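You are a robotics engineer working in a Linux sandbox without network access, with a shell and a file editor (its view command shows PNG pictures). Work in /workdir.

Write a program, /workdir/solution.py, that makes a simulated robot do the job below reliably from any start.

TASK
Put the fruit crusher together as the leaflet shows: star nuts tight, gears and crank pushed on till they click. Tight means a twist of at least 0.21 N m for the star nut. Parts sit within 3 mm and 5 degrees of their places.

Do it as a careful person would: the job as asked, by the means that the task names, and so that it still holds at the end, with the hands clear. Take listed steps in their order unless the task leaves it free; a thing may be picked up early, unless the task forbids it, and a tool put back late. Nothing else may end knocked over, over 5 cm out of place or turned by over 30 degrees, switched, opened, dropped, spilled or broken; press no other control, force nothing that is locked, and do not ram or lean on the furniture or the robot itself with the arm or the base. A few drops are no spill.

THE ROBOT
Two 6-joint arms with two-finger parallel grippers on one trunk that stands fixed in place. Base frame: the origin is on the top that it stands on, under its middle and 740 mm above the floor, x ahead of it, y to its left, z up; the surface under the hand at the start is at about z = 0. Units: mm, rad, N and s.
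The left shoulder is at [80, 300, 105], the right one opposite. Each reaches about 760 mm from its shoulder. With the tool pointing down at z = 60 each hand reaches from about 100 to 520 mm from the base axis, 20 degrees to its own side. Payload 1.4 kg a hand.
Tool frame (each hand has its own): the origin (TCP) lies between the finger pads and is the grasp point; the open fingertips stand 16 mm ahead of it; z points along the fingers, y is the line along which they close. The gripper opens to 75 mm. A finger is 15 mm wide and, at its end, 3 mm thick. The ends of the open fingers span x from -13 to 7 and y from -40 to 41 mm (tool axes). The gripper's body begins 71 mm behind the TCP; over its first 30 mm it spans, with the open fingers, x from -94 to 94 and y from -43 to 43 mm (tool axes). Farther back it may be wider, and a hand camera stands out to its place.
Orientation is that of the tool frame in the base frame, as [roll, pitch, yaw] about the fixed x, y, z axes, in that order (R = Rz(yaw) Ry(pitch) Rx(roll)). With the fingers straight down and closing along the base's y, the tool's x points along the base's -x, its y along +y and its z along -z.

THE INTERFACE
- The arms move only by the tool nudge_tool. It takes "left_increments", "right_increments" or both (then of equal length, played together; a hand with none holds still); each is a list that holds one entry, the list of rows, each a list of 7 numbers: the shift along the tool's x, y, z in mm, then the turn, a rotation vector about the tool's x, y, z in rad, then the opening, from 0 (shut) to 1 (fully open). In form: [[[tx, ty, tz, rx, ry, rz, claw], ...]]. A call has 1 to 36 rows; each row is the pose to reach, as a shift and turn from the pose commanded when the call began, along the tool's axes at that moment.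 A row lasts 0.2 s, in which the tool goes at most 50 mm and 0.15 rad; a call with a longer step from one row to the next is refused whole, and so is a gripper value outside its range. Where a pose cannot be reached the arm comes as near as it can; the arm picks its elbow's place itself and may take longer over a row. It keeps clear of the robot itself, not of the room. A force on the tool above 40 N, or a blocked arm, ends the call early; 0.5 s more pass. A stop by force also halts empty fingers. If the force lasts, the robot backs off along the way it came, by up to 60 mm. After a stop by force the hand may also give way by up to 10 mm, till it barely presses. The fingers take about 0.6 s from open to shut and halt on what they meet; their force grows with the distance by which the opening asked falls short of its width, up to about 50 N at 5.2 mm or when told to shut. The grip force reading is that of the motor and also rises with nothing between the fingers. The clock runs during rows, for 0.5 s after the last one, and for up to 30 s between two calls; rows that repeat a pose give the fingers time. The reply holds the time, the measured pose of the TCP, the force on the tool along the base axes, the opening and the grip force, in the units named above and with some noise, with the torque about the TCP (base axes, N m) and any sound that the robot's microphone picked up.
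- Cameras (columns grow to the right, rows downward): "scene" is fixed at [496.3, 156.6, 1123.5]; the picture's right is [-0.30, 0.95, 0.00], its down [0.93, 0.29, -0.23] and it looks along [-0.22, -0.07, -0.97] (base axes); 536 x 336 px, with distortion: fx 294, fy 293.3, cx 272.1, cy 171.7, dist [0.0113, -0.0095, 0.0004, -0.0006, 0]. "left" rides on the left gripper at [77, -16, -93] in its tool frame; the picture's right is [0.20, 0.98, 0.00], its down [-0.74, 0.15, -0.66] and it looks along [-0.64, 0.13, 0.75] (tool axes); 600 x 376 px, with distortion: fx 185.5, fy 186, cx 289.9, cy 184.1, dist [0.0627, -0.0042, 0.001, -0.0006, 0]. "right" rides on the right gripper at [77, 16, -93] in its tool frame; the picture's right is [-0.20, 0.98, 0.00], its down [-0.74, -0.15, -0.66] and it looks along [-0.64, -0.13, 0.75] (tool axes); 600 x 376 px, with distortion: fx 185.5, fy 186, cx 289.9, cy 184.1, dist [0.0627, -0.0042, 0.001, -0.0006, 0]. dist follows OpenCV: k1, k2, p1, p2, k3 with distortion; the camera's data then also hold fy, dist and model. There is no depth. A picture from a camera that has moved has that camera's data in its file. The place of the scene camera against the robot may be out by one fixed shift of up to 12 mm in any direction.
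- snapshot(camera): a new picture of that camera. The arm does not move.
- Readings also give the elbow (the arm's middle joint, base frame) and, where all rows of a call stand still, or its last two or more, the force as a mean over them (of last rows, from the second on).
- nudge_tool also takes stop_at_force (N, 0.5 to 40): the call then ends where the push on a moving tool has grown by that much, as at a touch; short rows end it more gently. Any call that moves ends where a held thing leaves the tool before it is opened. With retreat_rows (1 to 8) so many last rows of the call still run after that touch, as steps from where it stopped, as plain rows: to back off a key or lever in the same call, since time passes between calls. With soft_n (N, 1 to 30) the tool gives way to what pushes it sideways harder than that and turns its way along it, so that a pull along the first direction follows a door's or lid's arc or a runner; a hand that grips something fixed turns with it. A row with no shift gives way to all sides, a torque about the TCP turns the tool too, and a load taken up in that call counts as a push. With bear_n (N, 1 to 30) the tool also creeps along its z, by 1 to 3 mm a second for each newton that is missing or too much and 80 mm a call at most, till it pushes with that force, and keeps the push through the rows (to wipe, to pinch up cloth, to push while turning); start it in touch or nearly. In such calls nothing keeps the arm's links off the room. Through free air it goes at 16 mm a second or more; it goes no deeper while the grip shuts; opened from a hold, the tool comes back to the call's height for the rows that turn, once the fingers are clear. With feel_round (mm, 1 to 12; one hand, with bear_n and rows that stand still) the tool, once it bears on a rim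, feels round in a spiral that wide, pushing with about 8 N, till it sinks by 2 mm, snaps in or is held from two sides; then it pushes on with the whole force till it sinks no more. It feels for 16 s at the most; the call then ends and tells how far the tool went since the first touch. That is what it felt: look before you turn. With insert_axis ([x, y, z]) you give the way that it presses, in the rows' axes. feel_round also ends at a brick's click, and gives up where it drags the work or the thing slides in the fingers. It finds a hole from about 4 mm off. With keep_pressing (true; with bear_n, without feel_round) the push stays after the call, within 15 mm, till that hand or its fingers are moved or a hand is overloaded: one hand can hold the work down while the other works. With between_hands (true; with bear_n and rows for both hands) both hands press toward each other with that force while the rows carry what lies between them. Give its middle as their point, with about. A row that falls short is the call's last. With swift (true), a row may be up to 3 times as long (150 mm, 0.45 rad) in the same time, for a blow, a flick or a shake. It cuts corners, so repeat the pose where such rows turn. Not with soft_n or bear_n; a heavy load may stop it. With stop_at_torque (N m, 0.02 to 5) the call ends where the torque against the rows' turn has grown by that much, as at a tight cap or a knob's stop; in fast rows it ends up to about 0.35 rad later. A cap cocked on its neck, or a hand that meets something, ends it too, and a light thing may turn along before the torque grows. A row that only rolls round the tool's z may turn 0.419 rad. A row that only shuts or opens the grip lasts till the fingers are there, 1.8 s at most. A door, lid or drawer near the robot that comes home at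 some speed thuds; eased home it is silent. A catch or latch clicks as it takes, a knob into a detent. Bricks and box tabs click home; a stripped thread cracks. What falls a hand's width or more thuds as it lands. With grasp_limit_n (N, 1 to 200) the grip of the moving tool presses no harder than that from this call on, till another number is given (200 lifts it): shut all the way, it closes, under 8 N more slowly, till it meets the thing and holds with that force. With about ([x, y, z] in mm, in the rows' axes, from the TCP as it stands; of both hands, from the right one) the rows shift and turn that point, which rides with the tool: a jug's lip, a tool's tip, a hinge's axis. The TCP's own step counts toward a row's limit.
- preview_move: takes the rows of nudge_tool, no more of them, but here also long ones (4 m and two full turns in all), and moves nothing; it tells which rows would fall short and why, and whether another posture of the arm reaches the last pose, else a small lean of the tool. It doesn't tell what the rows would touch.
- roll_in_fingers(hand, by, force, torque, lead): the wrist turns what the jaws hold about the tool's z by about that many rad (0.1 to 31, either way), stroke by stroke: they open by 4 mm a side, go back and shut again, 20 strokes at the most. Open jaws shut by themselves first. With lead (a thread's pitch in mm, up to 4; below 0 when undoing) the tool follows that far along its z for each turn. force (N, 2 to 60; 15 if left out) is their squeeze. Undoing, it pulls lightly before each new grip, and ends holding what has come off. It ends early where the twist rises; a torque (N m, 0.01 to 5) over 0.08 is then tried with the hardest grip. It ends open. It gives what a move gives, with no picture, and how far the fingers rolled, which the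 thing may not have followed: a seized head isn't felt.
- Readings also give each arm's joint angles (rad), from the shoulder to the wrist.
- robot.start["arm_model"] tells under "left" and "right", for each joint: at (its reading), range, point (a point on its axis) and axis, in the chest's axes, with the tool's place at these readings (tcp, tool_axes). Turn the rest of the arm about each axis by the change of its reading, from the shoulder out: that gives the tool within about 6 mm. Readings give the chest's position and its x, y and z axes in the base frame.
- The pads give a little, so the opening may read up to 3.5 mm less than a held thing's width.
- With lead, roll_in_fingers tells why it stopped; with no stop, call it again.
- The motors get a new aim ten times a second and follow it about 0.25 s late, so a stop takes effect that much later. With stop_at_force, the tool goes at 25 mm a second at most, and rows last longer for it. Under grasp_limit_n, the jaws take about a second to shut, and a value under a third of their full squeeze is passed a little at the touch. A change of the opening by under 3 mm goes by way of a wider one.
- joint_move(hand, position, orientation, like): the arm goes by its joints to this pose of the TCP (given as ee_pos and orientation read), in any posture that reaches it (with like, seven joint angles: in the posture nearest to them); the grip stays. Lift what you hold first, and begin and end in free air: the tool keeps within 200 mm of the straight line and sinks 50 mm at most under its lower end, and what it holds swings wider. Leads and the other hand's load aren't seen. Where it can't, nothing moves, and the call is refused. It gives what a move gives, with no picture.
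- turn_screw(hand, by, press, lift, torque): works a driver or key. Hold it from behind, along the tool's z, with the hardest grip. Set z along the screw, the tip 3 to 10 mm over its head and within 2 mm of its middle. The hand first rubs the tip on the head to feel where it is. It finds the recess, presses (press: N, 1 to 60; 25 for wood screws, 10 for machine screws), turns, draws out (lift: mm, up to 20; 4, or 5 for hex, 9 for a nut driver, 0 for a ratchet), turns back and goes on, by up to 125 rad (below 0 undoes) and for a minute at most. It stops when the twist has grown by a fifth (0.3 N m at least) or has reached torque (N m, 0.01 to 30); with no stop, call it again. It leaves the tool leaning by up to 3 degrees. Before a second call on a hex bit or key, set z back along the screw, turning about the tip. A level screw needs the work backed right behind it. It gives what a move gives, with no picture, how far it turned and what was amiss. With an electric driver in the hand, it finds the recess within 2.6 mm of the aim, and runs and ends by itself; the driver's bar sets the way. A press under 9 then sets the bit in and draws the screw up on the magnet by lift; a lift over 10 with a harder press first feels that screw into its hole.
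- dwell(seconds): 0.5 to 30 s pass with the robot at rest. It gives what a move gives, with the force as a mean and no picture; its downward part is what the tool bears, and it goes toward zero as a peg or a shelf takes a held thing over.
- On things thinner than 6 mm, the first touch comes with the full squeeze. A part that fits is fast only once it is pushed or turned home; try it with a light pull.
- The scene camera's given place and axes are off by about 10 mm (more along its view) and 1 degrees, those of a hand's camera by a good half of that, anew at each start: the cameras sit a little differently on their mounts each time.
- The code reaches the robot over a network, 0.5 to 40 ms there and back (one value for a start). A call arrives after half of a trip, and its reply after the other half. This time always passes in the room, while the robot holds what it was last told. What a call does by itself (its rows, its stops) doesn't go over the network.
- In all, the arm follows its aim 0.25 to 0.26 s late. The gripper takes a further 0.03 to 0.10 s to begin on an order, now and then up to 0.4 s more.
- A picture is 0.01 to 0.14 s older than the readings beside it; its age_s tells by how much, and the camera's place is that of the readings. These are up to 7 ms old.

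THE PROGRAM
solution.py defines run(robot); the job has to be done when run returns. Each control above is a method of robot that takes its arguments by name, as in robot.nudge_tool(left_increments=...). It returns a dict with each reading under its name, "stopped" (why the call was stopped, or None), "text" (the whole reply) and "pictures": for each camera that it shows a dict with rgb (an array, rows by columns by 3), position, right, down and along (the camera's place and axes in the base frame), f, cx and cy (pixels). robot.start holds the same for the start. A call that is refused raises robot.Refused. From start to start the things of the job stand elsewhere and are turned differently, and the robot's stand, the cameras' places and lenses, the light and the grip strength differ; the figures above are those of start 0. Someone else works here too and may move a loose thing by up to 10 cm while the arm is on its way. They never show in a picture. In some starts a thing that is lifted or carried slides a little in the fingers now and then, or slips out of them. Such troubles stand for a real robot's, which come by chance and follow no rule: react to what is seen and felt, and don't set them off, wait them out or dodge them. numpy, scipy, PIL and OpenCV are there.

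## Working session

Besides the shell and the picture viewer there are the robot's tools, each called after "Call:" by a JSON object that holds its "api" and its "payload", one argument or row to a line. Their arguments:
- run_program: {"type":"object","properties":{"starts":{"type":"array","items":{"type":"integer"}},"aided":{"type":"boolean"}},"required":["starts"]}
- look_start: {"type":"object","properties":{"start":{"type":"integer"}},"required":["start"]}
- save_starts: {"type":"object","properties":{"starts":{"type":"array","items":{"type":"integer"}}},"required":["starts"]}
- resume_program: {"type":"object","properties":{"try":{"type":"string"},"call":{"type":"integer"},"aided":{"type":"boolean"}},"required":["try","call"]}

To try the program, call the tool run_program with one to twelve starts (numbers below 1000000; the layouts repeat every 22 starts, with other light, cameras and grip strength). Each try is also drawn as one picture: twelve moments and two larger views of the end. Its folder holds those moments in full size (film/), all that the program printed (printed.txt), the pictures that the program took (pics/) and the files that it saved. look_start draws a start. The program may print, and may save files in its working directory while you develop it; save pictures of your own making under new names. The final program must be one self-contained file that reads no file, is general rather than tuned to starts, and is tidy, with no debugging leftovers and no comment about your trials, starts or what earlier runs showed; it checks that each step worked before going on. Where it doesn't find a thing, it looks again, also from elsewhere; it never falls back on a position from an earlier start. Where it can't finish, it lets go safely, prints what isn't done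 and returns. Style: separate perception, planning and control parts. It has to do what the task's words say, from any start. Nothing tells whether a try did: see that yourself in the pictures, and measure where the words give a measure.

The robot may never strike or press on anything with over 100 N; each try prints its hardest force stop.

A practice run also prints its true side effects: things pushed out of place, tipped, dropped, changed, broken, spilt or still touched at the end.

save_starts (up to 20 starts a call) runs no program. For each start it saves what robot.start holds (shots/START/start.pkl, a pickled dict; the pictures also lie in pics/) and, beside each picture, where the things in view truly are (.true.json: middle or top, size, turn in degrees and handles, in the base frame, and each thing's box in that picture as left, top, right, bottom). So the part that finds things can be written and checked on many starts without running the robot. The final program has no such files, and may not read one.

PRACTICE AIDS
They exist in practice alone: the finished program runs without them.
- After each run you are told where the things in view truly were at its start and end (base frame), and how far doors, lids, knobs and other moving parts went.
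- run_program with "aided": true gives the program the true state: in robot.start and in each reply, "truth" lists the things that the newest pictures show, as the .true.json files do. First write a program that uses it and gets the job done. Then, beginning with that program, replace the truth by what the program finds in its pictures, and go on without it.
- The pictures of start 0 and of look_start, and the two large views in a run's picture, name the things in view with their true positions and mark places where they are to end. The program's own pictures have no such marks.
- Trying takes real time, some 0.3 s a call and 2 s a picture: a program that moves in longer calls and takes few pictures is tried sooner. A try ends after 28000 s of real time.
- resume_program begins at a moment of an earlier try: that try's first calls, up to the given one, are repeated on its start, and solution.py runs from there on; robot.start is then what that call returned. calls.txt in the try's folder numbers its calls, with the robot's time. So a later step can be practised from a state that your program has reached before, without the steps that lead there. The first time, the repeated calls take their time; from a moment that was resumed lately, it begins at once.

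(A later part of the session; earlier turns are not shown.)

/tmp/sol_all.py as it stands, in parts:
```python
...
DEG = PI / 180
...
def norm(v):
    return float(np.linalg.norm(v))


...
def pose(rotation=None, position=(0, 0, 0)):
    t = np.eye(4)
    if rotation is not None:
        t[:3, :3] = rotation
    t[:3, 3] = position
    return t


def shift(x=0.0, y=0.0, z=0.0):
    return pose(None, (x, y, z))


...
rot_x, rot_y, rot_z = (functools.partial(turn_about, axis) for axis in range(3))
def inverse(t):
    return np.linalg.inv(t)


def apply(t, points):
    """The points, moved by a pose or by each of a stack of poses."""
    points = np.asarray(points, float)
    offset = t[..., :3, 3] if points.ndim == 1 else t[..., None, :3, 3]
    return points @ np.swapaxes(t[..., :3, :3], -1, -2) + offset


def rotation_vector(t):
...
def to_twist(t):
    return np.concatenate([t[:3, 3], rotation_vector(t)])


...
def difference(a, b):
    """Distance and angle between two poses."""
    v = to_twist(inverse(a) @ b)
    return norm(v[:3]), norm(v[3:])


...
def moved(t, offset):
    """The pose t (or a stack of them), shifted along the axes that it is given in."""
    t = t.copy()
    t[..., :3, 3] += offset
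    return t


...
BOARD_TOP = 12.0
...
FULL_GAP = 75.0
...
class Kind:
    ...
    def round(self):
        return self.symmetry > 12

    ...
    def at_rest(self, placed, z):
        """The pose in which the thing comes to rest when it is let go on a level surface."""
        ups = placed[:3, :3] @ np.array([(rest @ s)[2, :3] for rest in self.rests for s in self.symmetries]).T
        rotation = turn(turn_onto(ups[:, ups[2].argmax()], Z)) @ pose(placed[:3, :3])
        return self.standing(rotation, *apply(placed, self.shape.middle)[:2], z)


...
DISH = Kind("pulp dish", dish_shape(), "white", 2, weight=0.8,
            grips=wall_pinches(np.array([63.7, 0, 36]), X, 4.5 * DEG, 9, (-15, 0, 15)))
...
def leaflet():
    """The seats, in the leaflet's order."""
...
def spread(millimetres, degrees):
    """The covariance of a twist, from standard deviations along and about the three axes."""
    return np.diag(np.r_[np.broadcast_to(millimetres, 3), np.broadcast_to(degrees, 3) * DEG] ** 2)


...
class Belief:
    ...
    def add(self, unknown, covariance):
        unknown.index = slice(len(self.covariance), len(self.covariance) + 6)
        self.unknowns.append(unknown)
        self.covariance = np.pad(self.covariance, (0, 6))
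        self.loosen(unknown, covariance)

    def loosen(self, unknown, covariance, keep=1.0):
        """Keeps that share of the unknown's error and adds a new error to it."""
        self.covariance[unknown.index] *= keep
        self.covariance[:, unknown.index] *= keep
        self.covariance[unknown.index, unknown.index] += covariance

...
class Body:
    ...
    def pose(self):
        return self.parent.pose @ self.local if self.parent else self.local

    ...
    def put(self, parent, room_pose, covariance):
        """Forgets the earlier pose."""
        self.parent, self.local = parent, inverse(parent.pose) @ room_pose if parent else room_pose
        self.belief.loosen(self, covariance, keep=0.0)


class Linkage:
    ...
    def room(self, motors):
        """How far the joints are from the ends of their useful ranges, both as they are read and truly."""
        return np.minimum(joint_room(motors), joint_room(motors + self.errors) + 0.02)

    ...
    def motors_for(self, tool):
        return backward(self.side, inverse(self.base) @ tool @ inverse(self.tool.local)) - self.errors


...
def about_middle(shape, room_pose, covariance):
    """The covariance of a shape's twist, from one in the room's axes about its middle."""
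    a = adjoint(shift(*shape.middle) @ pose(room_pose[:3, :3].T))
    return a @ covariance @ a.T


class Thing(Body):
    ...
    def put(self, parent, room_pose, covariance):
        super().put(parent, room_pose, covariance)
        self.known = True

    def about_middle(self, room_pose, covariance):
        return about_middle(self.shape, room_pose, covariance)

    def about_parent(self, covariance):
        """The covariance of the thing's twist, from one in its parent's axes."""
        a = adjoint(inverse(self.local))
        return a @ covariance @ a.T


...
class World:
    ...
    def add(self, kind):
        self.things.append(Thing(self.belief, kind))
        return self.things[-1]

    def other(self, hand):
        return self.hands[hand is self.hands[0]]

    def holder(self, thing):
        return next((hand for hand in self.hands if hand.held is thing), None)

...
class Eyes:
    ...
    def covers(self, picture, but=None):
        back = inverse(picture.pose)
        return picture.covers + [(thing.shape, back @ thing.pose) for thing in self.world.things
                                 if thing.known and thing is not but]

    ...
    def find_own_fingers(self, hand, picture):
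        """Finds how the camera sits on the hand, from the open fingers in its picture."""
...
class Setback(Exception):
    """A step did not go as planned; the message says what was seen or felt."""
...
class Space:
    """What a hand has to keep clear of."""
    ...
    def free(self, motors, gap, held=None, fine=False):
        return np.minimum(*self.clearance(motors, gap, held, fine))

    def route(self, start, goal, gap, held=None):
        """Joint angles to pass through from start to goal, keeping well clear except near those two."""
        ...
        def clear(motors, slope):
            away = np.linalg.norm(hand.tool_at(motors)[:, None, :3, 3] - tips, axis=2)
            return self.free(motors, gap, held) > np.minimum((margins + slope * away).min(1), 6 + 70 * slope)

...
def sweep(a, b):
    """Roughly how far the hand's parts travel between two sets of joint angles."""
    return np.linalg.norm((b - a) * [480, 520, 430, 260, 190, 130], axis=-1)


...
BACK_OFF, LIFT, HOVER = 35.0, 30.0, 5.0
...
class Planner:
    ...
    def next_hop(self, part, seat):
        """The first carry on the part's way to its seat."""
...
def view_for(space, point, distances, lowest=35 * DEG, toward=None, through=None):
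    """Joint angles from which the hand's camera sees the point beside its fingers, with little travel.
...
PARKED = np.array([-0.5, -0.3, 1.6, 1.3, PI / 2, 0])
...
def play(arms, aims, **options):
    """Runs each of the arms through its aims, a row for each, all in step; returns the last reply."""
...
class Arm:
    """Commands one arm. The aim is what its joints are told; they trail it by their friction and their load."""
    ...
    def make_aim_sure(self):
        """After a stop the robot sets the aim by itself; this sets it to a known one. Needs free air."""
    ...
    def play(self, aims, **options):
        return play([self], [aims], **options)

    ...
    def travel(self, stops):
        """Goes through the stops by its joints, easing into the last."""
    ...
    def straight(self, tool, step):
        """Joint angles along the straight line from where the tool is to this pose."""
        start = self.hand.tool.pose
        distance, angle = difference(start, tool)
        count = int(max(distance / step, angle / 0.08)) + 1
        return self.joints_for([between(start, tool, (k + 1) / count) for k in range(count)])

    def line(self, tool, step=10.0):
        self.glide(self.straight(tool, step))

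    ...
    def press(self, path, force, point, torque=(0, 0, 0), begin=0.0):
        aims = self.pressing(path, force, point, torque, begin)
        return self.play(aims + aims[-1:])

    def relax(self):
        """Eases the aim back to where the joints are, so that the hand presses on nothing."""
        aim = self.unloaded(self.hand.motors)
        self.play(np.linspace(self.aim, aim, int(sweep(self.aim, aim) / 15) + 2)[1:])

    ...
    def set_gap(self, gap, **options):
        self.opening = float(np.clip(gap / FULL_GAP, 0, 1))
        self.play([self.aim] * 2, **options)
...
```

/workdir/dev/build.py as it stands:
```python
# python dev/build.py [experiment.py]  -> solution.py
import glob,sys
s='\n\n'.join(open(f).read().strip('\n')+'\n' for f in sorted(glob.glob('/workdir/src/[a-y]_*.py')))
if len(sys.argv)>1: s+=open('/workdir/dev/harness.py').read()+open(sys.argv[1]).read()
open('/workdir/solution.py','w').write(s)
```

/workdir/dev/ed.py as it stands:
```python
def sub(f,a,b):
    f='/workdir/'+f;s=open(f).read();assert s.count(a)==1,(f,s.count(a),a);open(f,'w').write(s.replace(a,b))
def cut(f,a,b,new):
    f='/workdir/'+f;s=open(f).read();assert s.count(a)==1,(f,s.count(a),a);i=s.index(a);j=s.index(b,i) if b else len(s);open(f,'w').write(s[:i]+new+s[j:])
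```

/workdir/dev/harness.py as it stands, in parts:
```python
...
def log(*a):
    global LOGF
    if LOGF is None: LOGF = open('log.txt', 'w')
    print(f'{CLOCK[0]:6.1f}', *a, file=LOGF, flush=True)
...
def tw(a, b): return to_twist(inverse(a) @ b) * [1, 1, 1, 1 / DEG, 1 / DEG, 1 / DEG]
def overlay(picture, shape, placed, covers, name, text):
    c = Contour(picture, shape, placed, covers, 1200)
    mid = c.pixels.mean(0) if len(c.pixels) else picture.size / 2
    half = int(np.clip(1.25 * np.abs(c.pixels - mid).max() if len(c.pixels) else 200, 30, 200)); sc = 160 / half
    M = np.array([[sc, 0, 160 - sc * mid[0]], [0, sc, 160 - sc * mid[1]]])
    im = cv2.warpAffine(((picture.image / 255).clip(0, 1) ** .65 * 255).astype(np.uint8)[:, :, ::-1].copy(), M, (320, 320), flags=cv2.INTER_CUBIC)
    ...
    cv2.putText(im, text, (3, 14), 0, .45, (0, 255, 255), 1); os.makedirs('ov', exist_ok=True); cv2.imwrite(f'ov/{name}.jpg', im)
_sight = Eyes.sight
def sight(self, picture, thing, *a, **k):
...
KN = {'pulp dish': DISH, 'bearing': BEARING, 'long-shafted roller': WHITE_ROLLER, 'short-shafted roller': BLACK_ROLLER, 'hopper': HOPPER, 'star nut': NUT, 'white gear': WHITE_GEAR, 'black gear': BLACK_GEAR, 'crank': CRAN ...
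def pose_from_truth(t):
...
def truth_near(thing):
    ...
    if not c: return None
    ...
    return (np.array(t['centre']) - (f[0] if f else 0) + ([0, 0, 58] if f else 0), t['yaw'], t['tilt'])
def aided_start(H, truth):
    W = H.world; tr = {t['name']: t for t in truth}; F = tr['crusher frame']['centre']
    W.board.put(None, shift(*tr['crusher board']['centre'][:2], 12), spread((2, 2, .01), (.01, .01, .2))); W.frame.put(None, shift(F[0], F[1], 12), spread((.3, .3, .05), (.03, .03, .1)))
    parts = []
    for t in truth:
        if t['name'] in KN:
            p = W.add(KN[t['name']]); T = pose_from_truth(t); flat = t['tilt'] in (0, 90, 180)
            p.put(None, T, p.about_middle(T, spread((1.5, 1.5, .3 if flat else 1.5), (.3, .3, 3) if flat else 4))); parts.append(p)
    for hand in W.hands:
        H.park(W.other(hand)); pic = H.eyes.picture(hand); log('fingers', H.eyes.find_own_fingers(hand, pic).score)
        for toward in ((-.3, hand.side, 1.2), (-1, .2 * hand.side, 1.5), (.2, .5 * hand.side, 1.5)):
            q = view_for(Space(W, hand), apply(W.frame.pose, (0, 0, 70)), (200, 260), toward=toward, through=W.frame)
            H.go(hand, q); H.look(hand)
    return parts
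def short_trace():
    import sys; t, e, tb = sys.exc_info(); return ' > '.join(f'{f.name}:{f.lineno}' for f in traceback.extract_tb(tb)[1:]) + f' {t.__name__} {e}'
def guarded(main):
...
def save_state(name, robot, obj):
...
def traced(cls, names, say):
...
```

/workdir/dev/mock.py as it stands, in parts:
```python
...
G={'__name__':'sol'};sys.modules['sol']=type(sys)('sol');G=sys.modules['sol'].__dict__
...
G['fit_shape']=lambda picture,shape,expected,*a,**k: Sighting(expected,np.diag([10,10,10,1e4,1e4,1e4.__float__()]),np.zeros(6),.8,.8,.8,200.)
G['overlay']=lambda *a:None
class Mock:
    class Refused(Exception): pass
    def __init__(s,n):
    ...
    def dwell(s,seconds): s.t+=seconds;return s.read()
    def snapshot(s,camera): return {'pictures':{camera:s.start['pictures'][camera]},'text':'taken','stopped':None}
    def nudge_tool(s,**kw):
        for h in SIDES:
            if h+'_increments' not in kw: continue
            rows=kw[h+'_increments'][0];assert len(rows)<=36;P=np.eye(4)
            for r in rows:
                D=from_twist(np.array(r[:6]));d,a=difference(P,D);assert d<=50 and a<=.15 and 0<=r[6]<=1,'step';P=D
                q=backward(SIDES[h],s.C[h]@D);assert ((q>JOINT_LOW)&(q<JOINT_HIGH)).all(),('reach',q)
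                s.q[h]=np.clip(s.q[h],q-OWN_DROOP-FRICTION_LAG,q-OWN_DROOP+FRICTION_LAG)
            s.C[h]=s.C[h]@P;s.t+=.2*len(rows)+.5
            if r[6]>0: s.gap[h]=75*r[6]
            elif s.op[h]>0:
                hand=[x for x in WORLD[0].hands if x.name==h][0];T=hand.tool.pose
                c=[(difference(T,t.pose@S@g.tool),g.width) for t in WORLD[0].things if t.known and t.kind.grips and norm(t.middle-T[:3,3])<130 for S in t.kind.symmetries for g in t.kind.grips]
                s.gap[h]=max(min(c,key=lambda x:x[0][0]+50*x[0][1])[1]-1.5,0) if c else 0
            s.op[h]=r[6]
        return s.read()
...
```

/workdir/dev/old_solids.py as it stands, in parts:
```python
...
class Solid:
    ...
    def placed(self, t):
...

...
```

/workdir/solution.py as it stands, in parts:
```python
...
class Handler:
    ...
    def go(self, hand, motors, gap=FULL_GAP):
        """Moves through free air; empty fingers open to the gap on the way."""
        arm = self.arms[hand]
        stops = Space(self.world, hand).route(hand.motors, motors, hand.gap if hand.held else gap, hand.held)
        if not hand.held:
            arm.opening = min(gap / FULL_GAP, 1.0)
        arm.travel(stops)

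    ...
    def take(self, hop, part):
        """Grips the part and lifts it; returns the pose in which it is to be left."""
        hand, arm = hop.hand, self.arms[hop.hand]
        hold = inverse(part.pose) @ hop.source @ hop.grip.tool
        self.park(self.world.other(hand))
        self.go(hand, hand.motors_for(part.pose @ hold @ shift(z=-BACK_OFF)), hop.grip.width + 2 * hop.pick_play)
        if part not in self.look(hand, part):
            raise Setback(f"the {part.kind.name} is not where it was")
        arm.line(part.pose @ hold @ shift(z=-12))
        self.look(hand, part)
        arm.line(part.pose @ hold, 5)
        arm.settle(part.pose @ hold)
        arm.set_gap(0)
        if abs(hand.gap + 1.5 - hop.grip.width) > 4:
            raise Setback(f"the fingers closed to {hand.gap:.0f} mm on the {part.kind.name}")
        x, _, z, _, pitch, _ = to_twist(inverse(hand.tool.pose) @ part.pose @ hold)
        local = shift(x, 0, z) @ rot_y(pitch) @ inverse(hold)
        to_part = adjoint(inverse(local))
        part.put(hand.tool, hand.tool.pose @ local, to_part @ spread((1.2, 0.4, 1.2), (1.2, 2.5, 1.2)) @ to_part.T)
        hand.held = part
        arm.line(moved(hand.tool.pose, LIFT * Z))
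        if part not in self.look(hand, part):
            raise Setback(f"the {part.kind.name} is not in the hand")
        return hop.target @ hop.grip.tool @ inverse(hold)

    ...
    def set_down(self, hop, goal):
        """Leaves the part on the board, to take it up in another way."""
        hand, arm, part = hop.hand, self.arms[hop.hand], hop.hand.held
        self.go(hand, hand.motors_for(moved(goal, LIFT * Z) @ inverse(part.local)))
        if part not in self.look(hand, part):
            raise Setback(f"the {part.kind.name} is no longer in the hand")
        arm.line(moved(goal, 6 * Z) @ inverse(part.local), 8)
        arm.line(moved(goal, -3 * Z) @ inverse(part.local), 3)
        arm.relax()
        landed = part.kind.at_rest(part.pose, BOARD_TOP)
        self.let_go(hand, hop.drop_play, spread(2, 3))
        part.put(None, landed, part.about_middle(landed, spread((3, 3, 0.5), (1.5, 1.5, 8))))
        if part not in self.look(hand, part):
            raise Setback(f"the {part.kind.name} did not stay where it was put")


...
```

```bash
cd /workdir/dev; export OMP_NUM_THREADS=1 OPENBLAS_NUM_THREADS=1; cat > /workdir/src/n_handling.py <<'E'
# ======================================================================
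# Control II: looking, taking, carrying and putting down
# ======================================================================

class Missing(Setback):
    """A part is not where it was believed to be."""

    def __init__(self, part, message):
        super().__init__(f"the {part.kind.name} {message}")
        self.part = part


class Handler:
    def __init__(self, robot):
        self.robot, self.world = robot, World()
        self.arms = {hand: Arm(robot, hand, self.read) for hand in self.world.hands}
        self.eyes = Eyes(robot, self.world)

    def read(self, reply):
        for arm in self.arms.values():
            arm.read(reply)

    def go(self, hand, motors, gap=FULL_GAP):
        """Moves through free air; empty fingers open to the gap on the way."""
        arm = self.arms[hand]
        if not np.isfinite(motors).all():
            raise Setback(f"the {hand.name} arm cannot reach that far")
        stops = Space(self.world, hand).route(hand.motors, motors, hand.gap if hand.held else gap, hand.held)
        if not hand.held:
            arm.opening = min(gap / FULL_GAP, 1.0)
        arm.travel(stops)

    def park(self, hand):
        if sweep(hand.motors, PARKED) > 60:
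            self.go(hand, PARKED)

    def look(self, hand):
        """Takes a picture and learns from it where the frame is."""
        picture, frame = self.eyes.picture(hand), self.world.frame
        self.eyes.follow(picture, frame)
        return picture

    def watch(self, hand, part):
        """Takes a picture and learns from it where the part is."""
        if hand.held is part:
            if hand.gap < hand.grip.width - 6:
                raise Missing(part, "has left the fingers")
            self.world.belief.loosen(part, part.about_parent(spread((0.4, 0.02, 0.4), (0.1, 1.0, 0.1))))
            slack = part.about_parent(spread((5, 0.3, 5), (2, 14, 2)))
        else:
            slack = part.about_middle(part.pose, spread((7, 7, 1), (3, 3, 12)))
        if not self.eyes.follow(self.look(hand), part, slack):
            raise Missing(part, "is not seen in the hand" if hand.held is part else "is not where it was")

    def check_steady(self, part, before, millimetres, degrees):
        """Plans no longer hold if the part lies too far from where it lay before, in its parent's axes."""
        distance, angle = difference(before @ shift(*part.shape.middle), part.local @ shift(*part.shape.middle))
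        if distance > millimetres or angle > degrees * DEG:
            raise Setback(f"the {part.kind.name} lies {distance:.0f} mm and {angle / DEG:.0f} degrees from where it did")

    def reach(self, hop, part, hold):
        """Brings the open fingers round the part; hold is the tool's pose in its axes."""
        hand, arm, planned = hop.hand, self.arms[hop.hand], part.local
        self.park(self.world.other(hand))
        self.go(hand, hand.motors_for(part.pose @ hold @ shift(z=-BACK_OFF)), hop.grip.width + 2 * hop.pick_play)
        self.watch(hand, part)
        self.check_steady(part, planned, 6, 12)
        poised = part.pose @ hold @ shift(z=4 - BACK_OFF)
        if arm.settle(poised, 2.5, 2, free=poised[:3, 2]) > 5:
            raise Setback(f"the {hand.name} hand does not get in line with the {part.kind.name}")
        arm.line(part.pose @ hold @ shift(z=-12))
        self.watch(hand, part)
        arm.line(part.pose @ hold, 5)
        if arm.settle(part.pose @ hold) > 4:
            raise Setback(f"the {hand.name} hand does not get round the {part.kind.name}")

    def take(self, hop, part):
        """Grips the part and lifts it."""
        hand, arm = hop.hand, self.arms[hop.hand]
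        hold = inverse(part.pose) @ hop.source @ hop.grip.tool
        self.reach(hop, part, hold)
        arm.set_gap(0, grasp_limit_n=200)
        if abs(hand.gap + 1.0 - hop.grip.width) > 4:
            raise Setback(f"the fingers closed to {hand.gap:.0f} mm on the {part.kind.name}")
        x, _, z, _, pitch, _ = to_twist(inverse(hand.tool.pose) @ part.pose @ hold)
        part.put(hand.tool, hand.tool.pose @ shift(x, 0, z) @ rot_y(pitch) @ inverse(hop.grip.tool), np.zeros((6, 6)))
        self.world.belief.loosen(part, part.about_parent(spread((1.2, 0.4, 1.2), (1.2, 2.5, 1.2))))
        hand.held, hand.grip = part, hop.grip
        arm.line(moved(hand.tool.pose, LIFT * Z))
        self.watch(hand, part)

    def carry(self, hand, target):
        """Brings what the hand holds to a pose in free air."""
        part, gripped = hand.held, hand.held.local
        self.park(self.world.other(hand))
        self.go(hand, hand.motors_for(target @ inverse(gripped)))
        self.watch(hand, part)
        self.check_steady(part, gripped, 3 + part.shape.radius / 20, 6)

    def let_go(self, hand, play, placed, covariance, parent=None):
        """Opens the fingers a little and draws them back; the part is expected to end at placed."""
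        part, arm = hand.held, self.arms[hand]
        part.put(parent, placed, part.about_middle(placed, covariance))
        hand.held = None
        arm.set_gap(hand.gap + 2 + 2 * play)
        arm.line(hand.tool.pose @ shift(z=-BACK_OFF), 8)
        self.watch(hand, part)

    def set_down(self, hop):
        """Leaves the part on the board, to take it up in another way."""
        hand, arm, part = hop.hand, self.arms[hop.hand], hop.hand.held
        self.carry(hand, moved(hop.target, LIFT * Z))
        arm.line(moved(hop.target, 6 * Z) @ inverse(part.local), 8)
        arm.line(moved(hop.target, -3 * Z) @ inverse(part.local), 3)
        arm.relax()
        self.let_go(hand, hop.drop_play, part.kind.at_rest(part.pose, BOARD_TOP), spread((3, 3, 0.5), (1.5, 1.5, 8)))

    def back_off(self, hand):
        """Gets a hand out of whatever it may be touching."""
        arm = self.arms[hand]
        arm.relax()
        if not hand.held and arm.opening == 0:
            arm.set_gap(hand.gap + 10)
        if Space(self.world, hand).free(hand.motors[None], hand.gap, hand.held)[0] < 12:
            way = moved(hand.tool.pose, 25 * Z) if hand.held else hand.tool.pose @ shift(z=-25)
            if hand.room(hand.motors_for(way)) > -0.02:
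                arm.line(way, 8)
E
cat > /workdir/src/o_mounting.py <<'E'
# ======================================================================
# Control III: bringing a part onto its seat
# ======================================================================

class Fitting:
    """Lowers the part that a hand holds onto its seat."""

    BITE = 4.0

    def __init__(self, handler, hop, seat):
        self.handler, self.seat, self.play, self.frame = handler, seat, hop.drop_play, handler.world.frame
        self.hand, self.arm, self.part = hop.hand, handler.arms[hop.hand], hop.hand.held
        self.goal = inverse(self.frame.pose) @ hop.target
        self.spare = (self.goal - seat.local)[:3, 3] @ seat.outward

    @property
    def outward(self):
        return self.frame.pose[:3, :3] @ self.seat.outward

    @property
    def out(self):
        """How far the part still has to go."""
        return (inverse(self.frame.pose) @ self.part.pose - self.seat.local)[:3, 3] @ self.seat.outward

    def target(self, out):
        """The part's pose when it is that far out of its seat."""
        return self.frame.pose @ moved(self.goal, (out - self.spare) * self.seat.outward)

    def tool(self, out):
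        return self.target(out) @ inverse(self.part.local)

    def look(self):
        self.handler.watch(self.hand, self.part)

    def push(self, out, force, step):
        return self.arm.press(self.arm.straight(self.tool(out), step), -force * self.outward, self.part.local[:3, 3])

    def approach(self):
        self.handler.carry(self.hand, self.target(self.seat.travel + 20))

    def align(self):
        self.arm.line(self.tool(self.seat.travel + HOVER), 6)
        self.look()
        self.arm.settle(self.tool(self.seat.travel + HOVER - 1), 0.8, 3, self.part.local[:3, 3], self.outward)

    def feel(self):
        axis = self.hand.tool.pose[:3, :3].T @ -self.outward
        self.arm.play([self.arm.aim] * 3, bear_n=5, feel_round=3, insert_axis=axis.tolist())

    def withdraw(self):
        self.arm.line(self.tool(self.seat.travel + 12), 4)
        self.arm.make_aim_sure()

    def enter(self):
        """Gets the part past the rim of its seat, feeling round for the way in if need be."""
        for _ in range(3):
            self.align()
            self.push(self.seat.travel - 2 * self.BITE, 1, 2)
            if self.out > self.seat.travel - self.BITE:
                self.feel()
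            if self.out < self.seat.travel - self.BITE:
                return
            self.withdraw()
            self.look()
        raise Setback(f"the {self.seat.name} does not go in")

    def bring_home(self):
        self.push(self.spare - 2, 2 * (self.spare < 1), 5)
        self.arm.relax()

    def release(self):
        turns = self.frame.pose @ self.seat.local @ self.part.kind.symmetries
        seated = max(turns, key=lambda t: np.trace(t[:3, :3].T @ self.part.pose[:3, :3]))
        self.seat.part = self.part
        self.handler.let_go(self.hand, self.play, seated, spread(1.2, 1.5), self.frame)

    def run(self):
        self.approach()
        self.enter()
        self.bring_home()
        self.release()


class DishFitting(Fitting):
    def enter(self):
        self.align()
        self.arm.line(self.tool(20), 12)
        self.look()


FITTINGS = {DISH: DishFitting}
E
cat > /workdir/src/q_job.py <<'E'
# ======================================================================
# The job
# ======================================================================

class Job:
    def __init__(self, robot):
        self.robot, self.handler, self.seats = robot, Handler(robot), leaflet()
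        self.world = self.handler.world
        self.parts = [self.world.add(seat.kind) for seat in self.seats]
        self.planner, self.scout = Planner(self.world), Scout(self.handler)

    def choose(self, seat):
        """The part for the seat, and its next carry."""
        used = [other.part for other in self.seats]
        spare = [part for part in self.parts if part.kind is seat.kind and part not in used]
        spare = [part for part in spare if self.world.holder(part)] or spare
        self.scout.find(spare)
        options, trouble = [], Setback(f"the {seat.name} is nowhere to be seen")
        for part in (part for part in spare if part.known):
            try:
                options.append((self.planner.next_hop(part, seat), part))
            except Setback as setback:
                trouble = setback
        if not options:
            raise trouble
        return min(options, key=lambda option: option[0].cost)

    def advance(self, seat):
        hop, part = self.choose(seat)
        if not hop.hand.held:
            self.handler.take(hop, part)
        elif hop.final:
            FITTINGS.get(seat.kind, Fitting)(self.handler, hop, seat).run()
        else:
            self.handler.set_down(hop)

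    def recover(self, setback):
        print(setback)
        if isinstance(setback, Missing):
            part, hand = setback.part, self.world.holder(setback.part)
            if hand:
                hand.held = None
            for seat in self.seats:
                seat.part = None if seat.part is part else seat.part
            part.put(None, part.pose, np.zeros((6, 6)))
            part.known = False
        for hand in self.world.hands:
            if sweep(hand.motors, PARKED) > 60:
                self.handler.back_off(hand)

    def fill(self, seat):
        for _ in range(20):
            if seat.part:
                return True
            try:
                self.advance(seat)
            except Setback as setback:
                self.recover(setback)
        return False
E
cat > /workdir/src/p_scout.py <<'E'
class Scout:
    def __init__(self, handler):
        self.handler = handler

    def find(self, parts):
        pass
E
python - <<'E'
import sys; sys.path.insert(0,'/workdir/dev')
from ed import *
cut('dev/harness.py','_sight = Eyes.sight','KN = ','''_follow = Eyes.follow; _sight = Eyes.sight; SIGHTS = []
def sight(self, *a, **k): SIGHTS.append(_sight(self, *a, **k)); return SIGHTS[-1]
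def follow(self, picture, thing, *a, **k):
    m = shift(*thing.shape.middle); e = thing.pose @ m; cam = picture.pose; SIGHTS.clear(); seen = _follow(self, picture, thing, *a, **k)
    s = max(SIGHTS, key=lambda s: s.score + .07 * (s is SIGHTS[0]))
    if s.length > 0:
        n = thing.kind.name.split()[-1]; d = cam @ s.placed @ m
        log(f"   p{COUNT['pics']} {n} e{s.edges:.2f} t{s.tint:.2f} sh{s.share:.2f} len{s.length:.0f} d", d[:3, 3] - e[:3, 3], rotation_vector(d @ inverse(e)) / DEG, '' if s is SIGHTS[0] else f'WIDE from {SIGHTS[0].score:.2f}', '' if seen else 'UNSEEN')
        overlay(picture, thing.shape, s.placed, self.covers(picture, thing), f"{COUNT['pics']:03d}_{n}", f"p{COUNT['pics']} {n} {s.edges:.2f} {s.tint:.2f}")
    return seen
Eyes.sight = sight; Eyes.follow = follow
''')
cut('dev/harness.py','def aided_start','def short_trace','''def put_truth(p, t):
    T = pose_from_truth(t); flat = t['tilt'] in (0, 90, 180)
    p.put(None, T, p.about_middle(T, spread((1.5, 1.5, .3 if flat else 1.5), (.3, .3, 3) if flat else 4)))
def aided_find(S, parts):
    H = S.handler; W = H.world
    for p in parts:
        for cam in ('scene', 'left', 'right'):
            if p.known: break
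            H.robot.snapshot(camera=cam)
            c = [t for t in TRUTH[0] if KN.get(t['name']) is p.kind and all(norm(o.middle - t['centre']) > 15 for o in W.things if o.known and o.kind is p.kind)]
            if c: put_truth(p, c[0]); log('aided find', c[0])
def aided_start(J, truth):
    H = J.handler; W = H.world; tr = {t['name']: t for t in truth}; F = tr['crusher frame']['centre']; Scout.find = aided_find
    W.board.put(None, shift(*tr['crusher board']['centre'][:2], 12), spread((2, 2, .01), (.01, .01, .2))); W.frame.put(None, shift(F[0], F[1], 12), spread((.3, .3, .05), (.03, .03, .1)))
    for t in truth:
        if t['name'] in KN: put_truth([p for p in J.parts if p.kind is KN[t['name']] and not p.known][0], t)
    for hand in W.hands:
        H.park(W.other(hand)); pic = H.eyes.picture(hand); log('fingers', H.eyes.find_own_fingers(hand, pic).score)
        for toward in ((-.3, hand.side, 1.2), (-1, .2 * hand.side, 1.5), (.2, .5 * hand.side, 1.5)):
            q = view_for(Space(W, hand), apply(W.frame.pose, (0, 0, 70)), (200, 260), toward=toward, through=W.frame)
            H.go(hand, q); H.look(hand)
''')
cut('dev/harness.py','for c in (Fitting, DishFitting)',None,'''for c in [v for v in list(globals().values()) if isinstance(v, type) and issubclass(v, Fitting)]: traced(c, 'look push align feel enter bring_home release'.split(), fit_say)
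_choose = Job.choose; _recover = Job.recover; _take = Handler.take; _settle = Arm.settle
def choose(J, seat):
    hop, part = _choose(J, seat); T = hop.target @ hop.grip.tool
    log('==', seat.name, hop.hand.name, 'held' if hop.hand.held else 'lies', part.middle, 'grip', hop.grip.tool[:3, 2], hop.grip.tool[:3, 3], 'final' if hop.final else 'rest', T[:3, 3], T[:3, 2], round(hop.cost, 1)); return hop, part
def recover(J, e): log('!! SETBACK', e, short_trace()); _recover(J, e)
def take(H, hop, part): _take(H, hop, part); log(' took gap', hop.hand.gap, 'inhand', tw(inverse(hop.grip.tool), part.local), truth_near(part))
def settle(A, *a, **k):
    n = COUNT['calls']; m = _settle(A, *a, **k); log(f'   settle {m:.1f} in', COUNT['calls'] - n); return m
Job.choose = choose; Job.recover = recover; Handler.take = take; Arm.settle = settle
''')
E
cat > x2.py <<'E'
def main(robot):
    J = Job(robot); aided_start(J, robot.start['truth'])
    for i, seat in enumerate(J.seats[:8]):
        if not J.fill(seat): print('gave up', i); return
        save_state(i, robot, J)
run = guarded(main)
E
cd /workdir; python dev/build.py dev/x2.py; python dev/mock.py 5 13; tail -n 20 /tmp/mock/log.txt
```

```text
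the hopper does not go in
the hopper does not go in
the hopper does not go in
the hopper does not go in
the hopper does not go in
the hopper does not go in
the hopper does not go in
the hopper does not go in
the hopper does not go in
the hopper does not go in
the hopper does not go in
the hopper does not go in
the hopper does not go in
the hopper does not go in
the hopper does not go in
the hopper does not go in
the hopper does not go in
the hopper does not go in
the hopper does not go in
gave up 7
clock 935 cpu 18 {'calls': 799, 'pics': 187}
the hopper does not go in
the hopper does not go in
the hopper does not go in
the hopper does not go in
the hopper does not go in
the hopper does not go in
the hopper does not go in
the hopper does not go in
the hopper does not go in
the hopper does not go in
the hopper does not go in
the hopper does not go in
the hopper does not go in
the hopper does not go in
the hopper does not go in
the hopper does not go in
the hopper does not go in
the hopper does not go in
the hopper does not go in
gave up 7
clock 1021 cpu 33 {'calls': 1633, 'pics': 384}
 970.9    p375 frame e0.80 t0.80 sh0.80 len200 d [0. 0. 0.] [-0. -0. -0.]  
 970.9    p375 hopper e0.80 t0.80 sh0.80 len200 d [ 0.  0. -0.] [-0.  0. -0.]  
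 972.4    p376 frame e0.80 t0.80 sh0.80 len200 d [ 0. -0.  0.] [-0. -0. -0.]  
 972.4    p376 hopper e0.80 t0.80 sh0.80 len200 d [ 0. -0. -0.] [-0.  0. -0.]  
 982.4    p377 frame e0.80 t0.80 sh0.80 len200 d [ 0.  0. -0.] [ 0. -0.  0.]  
 982.4    p377 hopper e0.80 t0.80 sh0.80 len200 d [ 0.  0. -0.] [ 0.  0. -0.]  
 984.6    p378 frame e0.80 t0.80 sh0.80 len200 d [ 0.  0. -0.] [ 0.  0. -0.]  
 984.6    p378 hopper e0.80 t0.80 sh0.80 len200 d [0. 0. 0.] [ 0.  0. -0.]  
 986.3    p379 frame e0.80 t0.80 sh0.80 len200 d [ 0. -0. -0.] [ 0. -0.  0.]  
 986.3    p379 hopper e0.80 t0.80 sh0.80 len200 d [ 0.  0. -0.] [-0.  0.  0.]  
 997.5    p380 frame e0.80 t0.80 sh0.80 len200 d [ 0.  0. -0.] [-0. -0.  0.]  
 997.5    p380 hopper e0.80 t0.80 sh0.80 len200 d [0. 0. 0.] [-0.  0.  0.]  
 999.0    p381 frame e0.80 t0.80 sh0.80 len200 d [0. 0. 0.] [-0.  0.  0.]  
 999.0    p381 hopper e0.80 t0.80 sh0.80 len200 d [0. 0. 0.] [-0.  0. -0.]  
1009.0    p382 frame e0.80 t0.80 sh0.80 len200 d [0. 0. 0.] [-0.  0.  0.]  
1009.0    p382 hopper e0.80 t0.80 sh0.80 len200 d [ 0.  0. -0.] [-0.  0. -0.]  
1010.5    p383 frame e0.80 t0.80 sh0.80 len200 d [-0.  0.  0.] [-0. -0.  0.]  
1010.5    p383 hopper e0.80 t0.80 sh0.80 len200 d [ 0.  0. -0.] [ 0. -0. -0.]  
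1020.5    p384 frame e0.80 t0.80 sh0.80 len200 d [0. 0. 0.] [0. 0. 0.]  
1020.5    p384 hopper e0.80 t0.80 sh0.80 len200 d [0. 0. 0.] [ 0. -0. -0.]  Traceback (most recent call last):
  File "<stdin>", line 37, in <module>
  File "/workdir/dev/ed.py", line 4, in cut
    f='/workdir/'+f;s=open(f).read();assert s.count(a)==1,(f,s.count(a),a);i=s.index(a);j=s.index(b,i) if b else len(s);open(f,'w').write(s[:i]+new+s[j:])
                                            ^^^^^^^^^^^^^
AssertionError: ('/workdir/dev/harness.py', 0, 'for c in (Fitting, DishFitting)')
```

```bash
cd /workdir; export OMP_NUM_THREADS=1 OPENBLAS_NUM_THREADS=1; tail -n 5 dev/harness.py; cat >> dev/harness.py <<'E'
def fit_say(F):
    r = F.handler.robot.last; n = F.hand.name
    return (inverse(F.frame.pose) @ F.part.pose)[:3, 3] - F.seat.local[:3, 3], rotation_vector(inverse(F.frame.pose) @ F.part.pose @ inverse(F.goal)) / DEG, 'F', np.array(r[n + '_wrist_force']), 'gap', F.hand.gap, truth_near(F.part)
for c in [v for v in list(globals().values()) if isinstance(v, type) and issubclass(v, Fitting)]: traced(c, 'look push align feel enter bring_home release'.split(), fit_say)
_choose = Job.choose; _recover = Job.recover; _take = Handler.take; _settle = Arm.settle
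def choose(J, seat):
    hop, part = _choose(J, seat); T = hop.target @ hop.grip.tool
    log('==', seat.name, hop.hand.name, 'held' if hop.hand.held else 'lies', part.middle, 'grip', hop.grip.tool[:3, 2], hop.grip.tool[:3, 3], 'final' if hop.final else 'rest', T[:3, 3], T[:3, 2], round(hop.cost, 1)); return hop, part
def recover(J, e): log('!! SETBACK', e, short_trace()); _recover(J, e)
def take(H, hop, part): _take(H, hop, part); log(' took gap', hop.hand.gap, 'inhand', tw(inverse(hop.grip.tool), part.local), truth_near(part))
def settle(A, *a, **k):
    n = COUNT['calls']; m = _settle(A, *a, **k); log(f'   settle {m:.1f} in', COUNT['calls'] - n); return m
Job.choose = choose; Job.recover = recover; Handler.take = take; Arm.settle = settle
E
python - <<'E'
import sys; sys.path.insert(0,'/workdir/dev')
from ed import *
sub('dev/mock.py',"G['overlay']=lambda *a:None","G['overlay']=lambda *a:None\nfor v in G.values():\n    if isinstance(v,Kind): v.weight=0")
sub('dev/mock.py',"return {'pictures':{camera:s.start['pictures'][camera]},'text':'taken','stopped':None}","return {'pictures':{camera:s.start['pictures'][camera]},'text':'taken','stopped':None,'truth':s.start['truth']}")
sub('dev/mock.py',"assert d<=50 and a<=.15 and","k=3 if kw.get('swift') else 1;assert d<=50*k and a<=.15*k and")
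E
python dev/build.py dev/x2.py; python dev/mock.py 5 13; grep -a "==\|!!" /tmp/mock/log.txt
```

```text
            return g
        if n in vars(cls): setattr(cls, n, make(vars(cls)[n], n))
def fit_say(F):
    r = F.handler.robot.last; n = F.hand.name
    return (inverse(F.frame.pose) @ F.part.pose)[:3, 3] - F.seat.local[:3, 3], rotation_vector(inverse(F.frame.pose) @ F.part.pose @ inverse(F.goal)) / DEG, 'F', np.array(r[n + '_wrist_force']), 'gap', F.hand.gap, truth_near(F.part)
clock 232 cpu 13 {'calls': 168, 'pics': 57}
clock 285 cpu 27 {'calls': 371, 'pics': 124}
  30.0 == pulp dish right lies [ 250. -140.   30.] grip [-0.1  0.5 -0.9] [63.9 -3.6 38.8] final [344.2   6.4  81.1] [ 0.1  0.5 -0.9] 7.0
  41.4 == pulp dish right held [ 249.9 -140.    59.6] grip [-0.1  0.5 -0.9] [63.9 -3.6 38.8] final [347.3   6.4  74.9] [ 0.1  0.5 -0.9] 6.2
  53.3 == bearing right lies [ 483. -163.   29.] grip [ 0.  -0.4 -0.9] [ 0.   6.8 21.7] final [305.2  66.2 102.7] [ 0.4 -0.  -0.9] 5.7
  64.2 == bearing right held [ 482.9 -163.    58.4] grip [-0.  -0.4 -0.9] [-0.   6.9 21.7] final [305.1  66.1 102.7] [ 0.4 -0.  -0.9] 5.0
  77.5 == bearing right lies [ 410. -163.   29.] grip [ 0.   0.4 -0.9] [ 0.   5.3 29. ] final [273.3  66.2 110. ] [ 0.4 -0.  -0.9] 5.4
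  89.0 == bearing right held [ 409.9 -163.    58.5] grip [ 0.   0.4 -0.9] [ 0.   5.3 29. ] final [273.3  66.2 110. ] [ 0.4 -0.  -0.9] 4.9
 108.8 == bearing right lies [ 491. -373.   29.] grip [ 0.  -0.3 -1. ] [ 0.   5.8 21.9] final [306.2 -46.1 102.9] [ 0.3 -0.  -1. ] 5.1
 120.1 == bearing right held [ 490.9 -373.    58.4] grip [ 0.  -0.3 -1. ] [ 0.   5.7 21.9] final [306.3 -46.1 102.9] [ 0.3  0.  -1. ] 4.6
 134.6 == bearing right lies [458. -20.  29.] grip [ 0.   0.3 -1. ] [ 0.  -5.8 21.9] final [262.2 -46.1 102.9] [ 0.3 -0.  -1. ] 5.5
 144.6 == bearing right held [457.9 -19.9  58.8] grip [ 0.   0.3 -1. ] [-0.  -5.7 21.9] final [262.3 -46.1 102.9] [ 0.3 -0.  -1. ] 4.6
 157.5 == white roller left lies [214. 209.  32.] grip [ 0.  -1.  -0.3] [0.  6.7 8.9] final [312.   18.9 100.7] [ 0.  -0.3 -1. ] 4.2
 172.3 == white roller left held [213.7 209.1  61.6] grip [-0.  -1.  -0.3] [0.  6.7 8.6] final [312.   18.6 100.7] [ 0.  -0.3 -1. ] 4.1
 185.8 == black roller left lies [299. 199.  32.] grip [ 0.  -1.  -0.3] [ 0.  10.1  7.8] final [262.9  17.8 111.8] [ 0.5 -0.3 -0.8] 8.1
 194.1 == black roller left held [298.8 199.   61.6] grip [-0.  -1.  -0.3] [-0.  10.1  7.5] final [262.9  17.5 107.8] [ 0.5 -0.3 -0.8] 6.7
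 207.0 == hopper right lies [ 301. -384.   46.] grip [-0.3 -0.3 -0.9] [53.1  5.2 61.6] final [236.9   4.8 177.9] [ 0.3  0.3 -0.9] 3.7
 219.4 == hopper right held [ 300.8 -384.4   75.8] grip [-0.3 -0.3 -0.9] [53.   5.1 61.6] final [237.    4.9 177.9] [ 0.3  0.3 -0.9] 4.1
  31.0 == pulp dish right lies [250. -40.  30.] grip [-0.1 -0.5 -0.9] [63.9  3.6 38.8] final [235.8 106.4  81.1] [-0.1  0.5 -0.9] 6.9
  42.6 == pulp dish right held [249.9 -40.1  59.5] grip [-0.1 -0.5 -0.9] [63.9  3.6 38.8] final [232.7 106.4  74.9] [-0.1  0.5 -0.9] 6.2
  55.3 == bearing left lies [429. -53.  29.] grip [ 0.  -0.5 -0.9] [ 0.   4.3 21. ] final [307.7 166.2 102. ] [ 0.5 -0.  -0.9] 6.1
  76.0 == bearing left held [429.  -53.   58.8] grip [ 0.  -0.5 -0.9] [ 0.   4.3 21. ] final [307.7 166.2 102. ] [ 0.5  0.  -0.9] 4.8
  90.5 == bearing left lies [367. -87.  29.] grip [ 0.  -0.4 -0.9] [ 0.   6.8 21.7] final [261.2 166.2 102.7] [ 0.4 -0.  -0.9] 7.3
 102.8 == bearing left held [367.  -87.   58.8] grip [-0.  -0.4 -0.9] [ 0.   6.7 22.2] final [261.3 166.2 103.2] [ 0.4 -0.  -0.9] 4.6
 117.1 == bearing right lies [ 325. -284.   29.] grip [-0.4  0.  -0.9] [-5.7  0.  27.5] rest [397.1 -35.2  39.5] [-0.2  0.3 -0.9] 10.7
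 130.2 == bearing right held [ 324.9 -284.    58.6] grip [-0.4  0.  -0.9] [-5.7  0.  27.5] rest [397.2 -35.2  39.5] [-0.2  0.3 -0.9] 10.2
 141.6 == bearing right lies [400.  -40.1  29. ] grip [ 0.  -0.4 -0.9] [ 0.   6.8 21.7] final [305.2  53.9 102.7] [ 0.4 -0.  -0.9] 5.4
 151.5 == bearing right held [399.6 -39.7  58.4] grip [ 0.  -0.4 -0.9] [ 0.   6.9 21.7] final [305.1  53.9 102.7] [ 0.4 -0.  -0.9] 4.6
 163.6 == bearing left lies [437.  37.  29.] grip [-0.5  0.  -0.9] [-8.4  0.  24.4] rest [415.8 -47.4  36.4] [-0.2 -0.4 -0.9] 13.0
 178.1 == bearing left held [436.9  37.   58.4] grip [-0.5 -0.  -0.9] [-8.6  0.  24.6] rest [415.7 -47.6  36.6] [-0.3 -0.4 -0.9] 9.9
 186.9 == bearing left lies [420.  -40.1  29. ] grip [ 0.  -0.3 -1. ] [ 0.   5.8 21.9] final [262.2  53.9 102.9] [ 0.3 -0.  -1. ] 5.2
 196.2 == bearing left held [419.7 -40.7  58.8] grip [ 0.  -0.3 -1. ] [ 0.   6.  21.9] final [262.   53.9 102.9] [ 0.3  0.  -1. ] 4.6
 211.1 == white roller left lies [214. 309.  32.] grip [ 0. -1.  0.] [0. 6. 5.] final [311.  115.   99.9] [ 0.2  0.  -1. ] 3.9
 222.0 == white roller left held [213.9 309.   61.7] grip [-0. -1. -0.] [-0.  6.  5.] final [311.  115.   99.9] [ 0.2 -0.  -1. ] 4.1
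 235.7 == black roller left lies [299. 300.  32.] grip [ 0.  -1.  -0.3] [ 0.  10.1  7.8] final [262.9 117.8 111.8] [ 0.5 -0.3 -0.8] 8.2
 244.4 == black roller left held [298.9 300.   61.6] grip [ 0.  -1.  -0.3] [-0.  10.1  7.8] final [262.9 117.8 107.8] [ 0.5 -0.3 -0.8] 6.8
 258.3 == hopper right lies [ 280. -190.   46.] grip [-0.3 -0.3 -0.9] [ 5.2 64.9 61.6] final [284.8  45.1 177.9] [ 0.3  0.3 -0.9] 3.8
 272.7 == hopper right held [ 279.9 -190.    75.6] grip [-0.3 -0.3 -0.9] [ 5.2 64.9 61.6] final [284.8  45.1 177.9] [ 0.3  0.3 -0.9] 4.1
```

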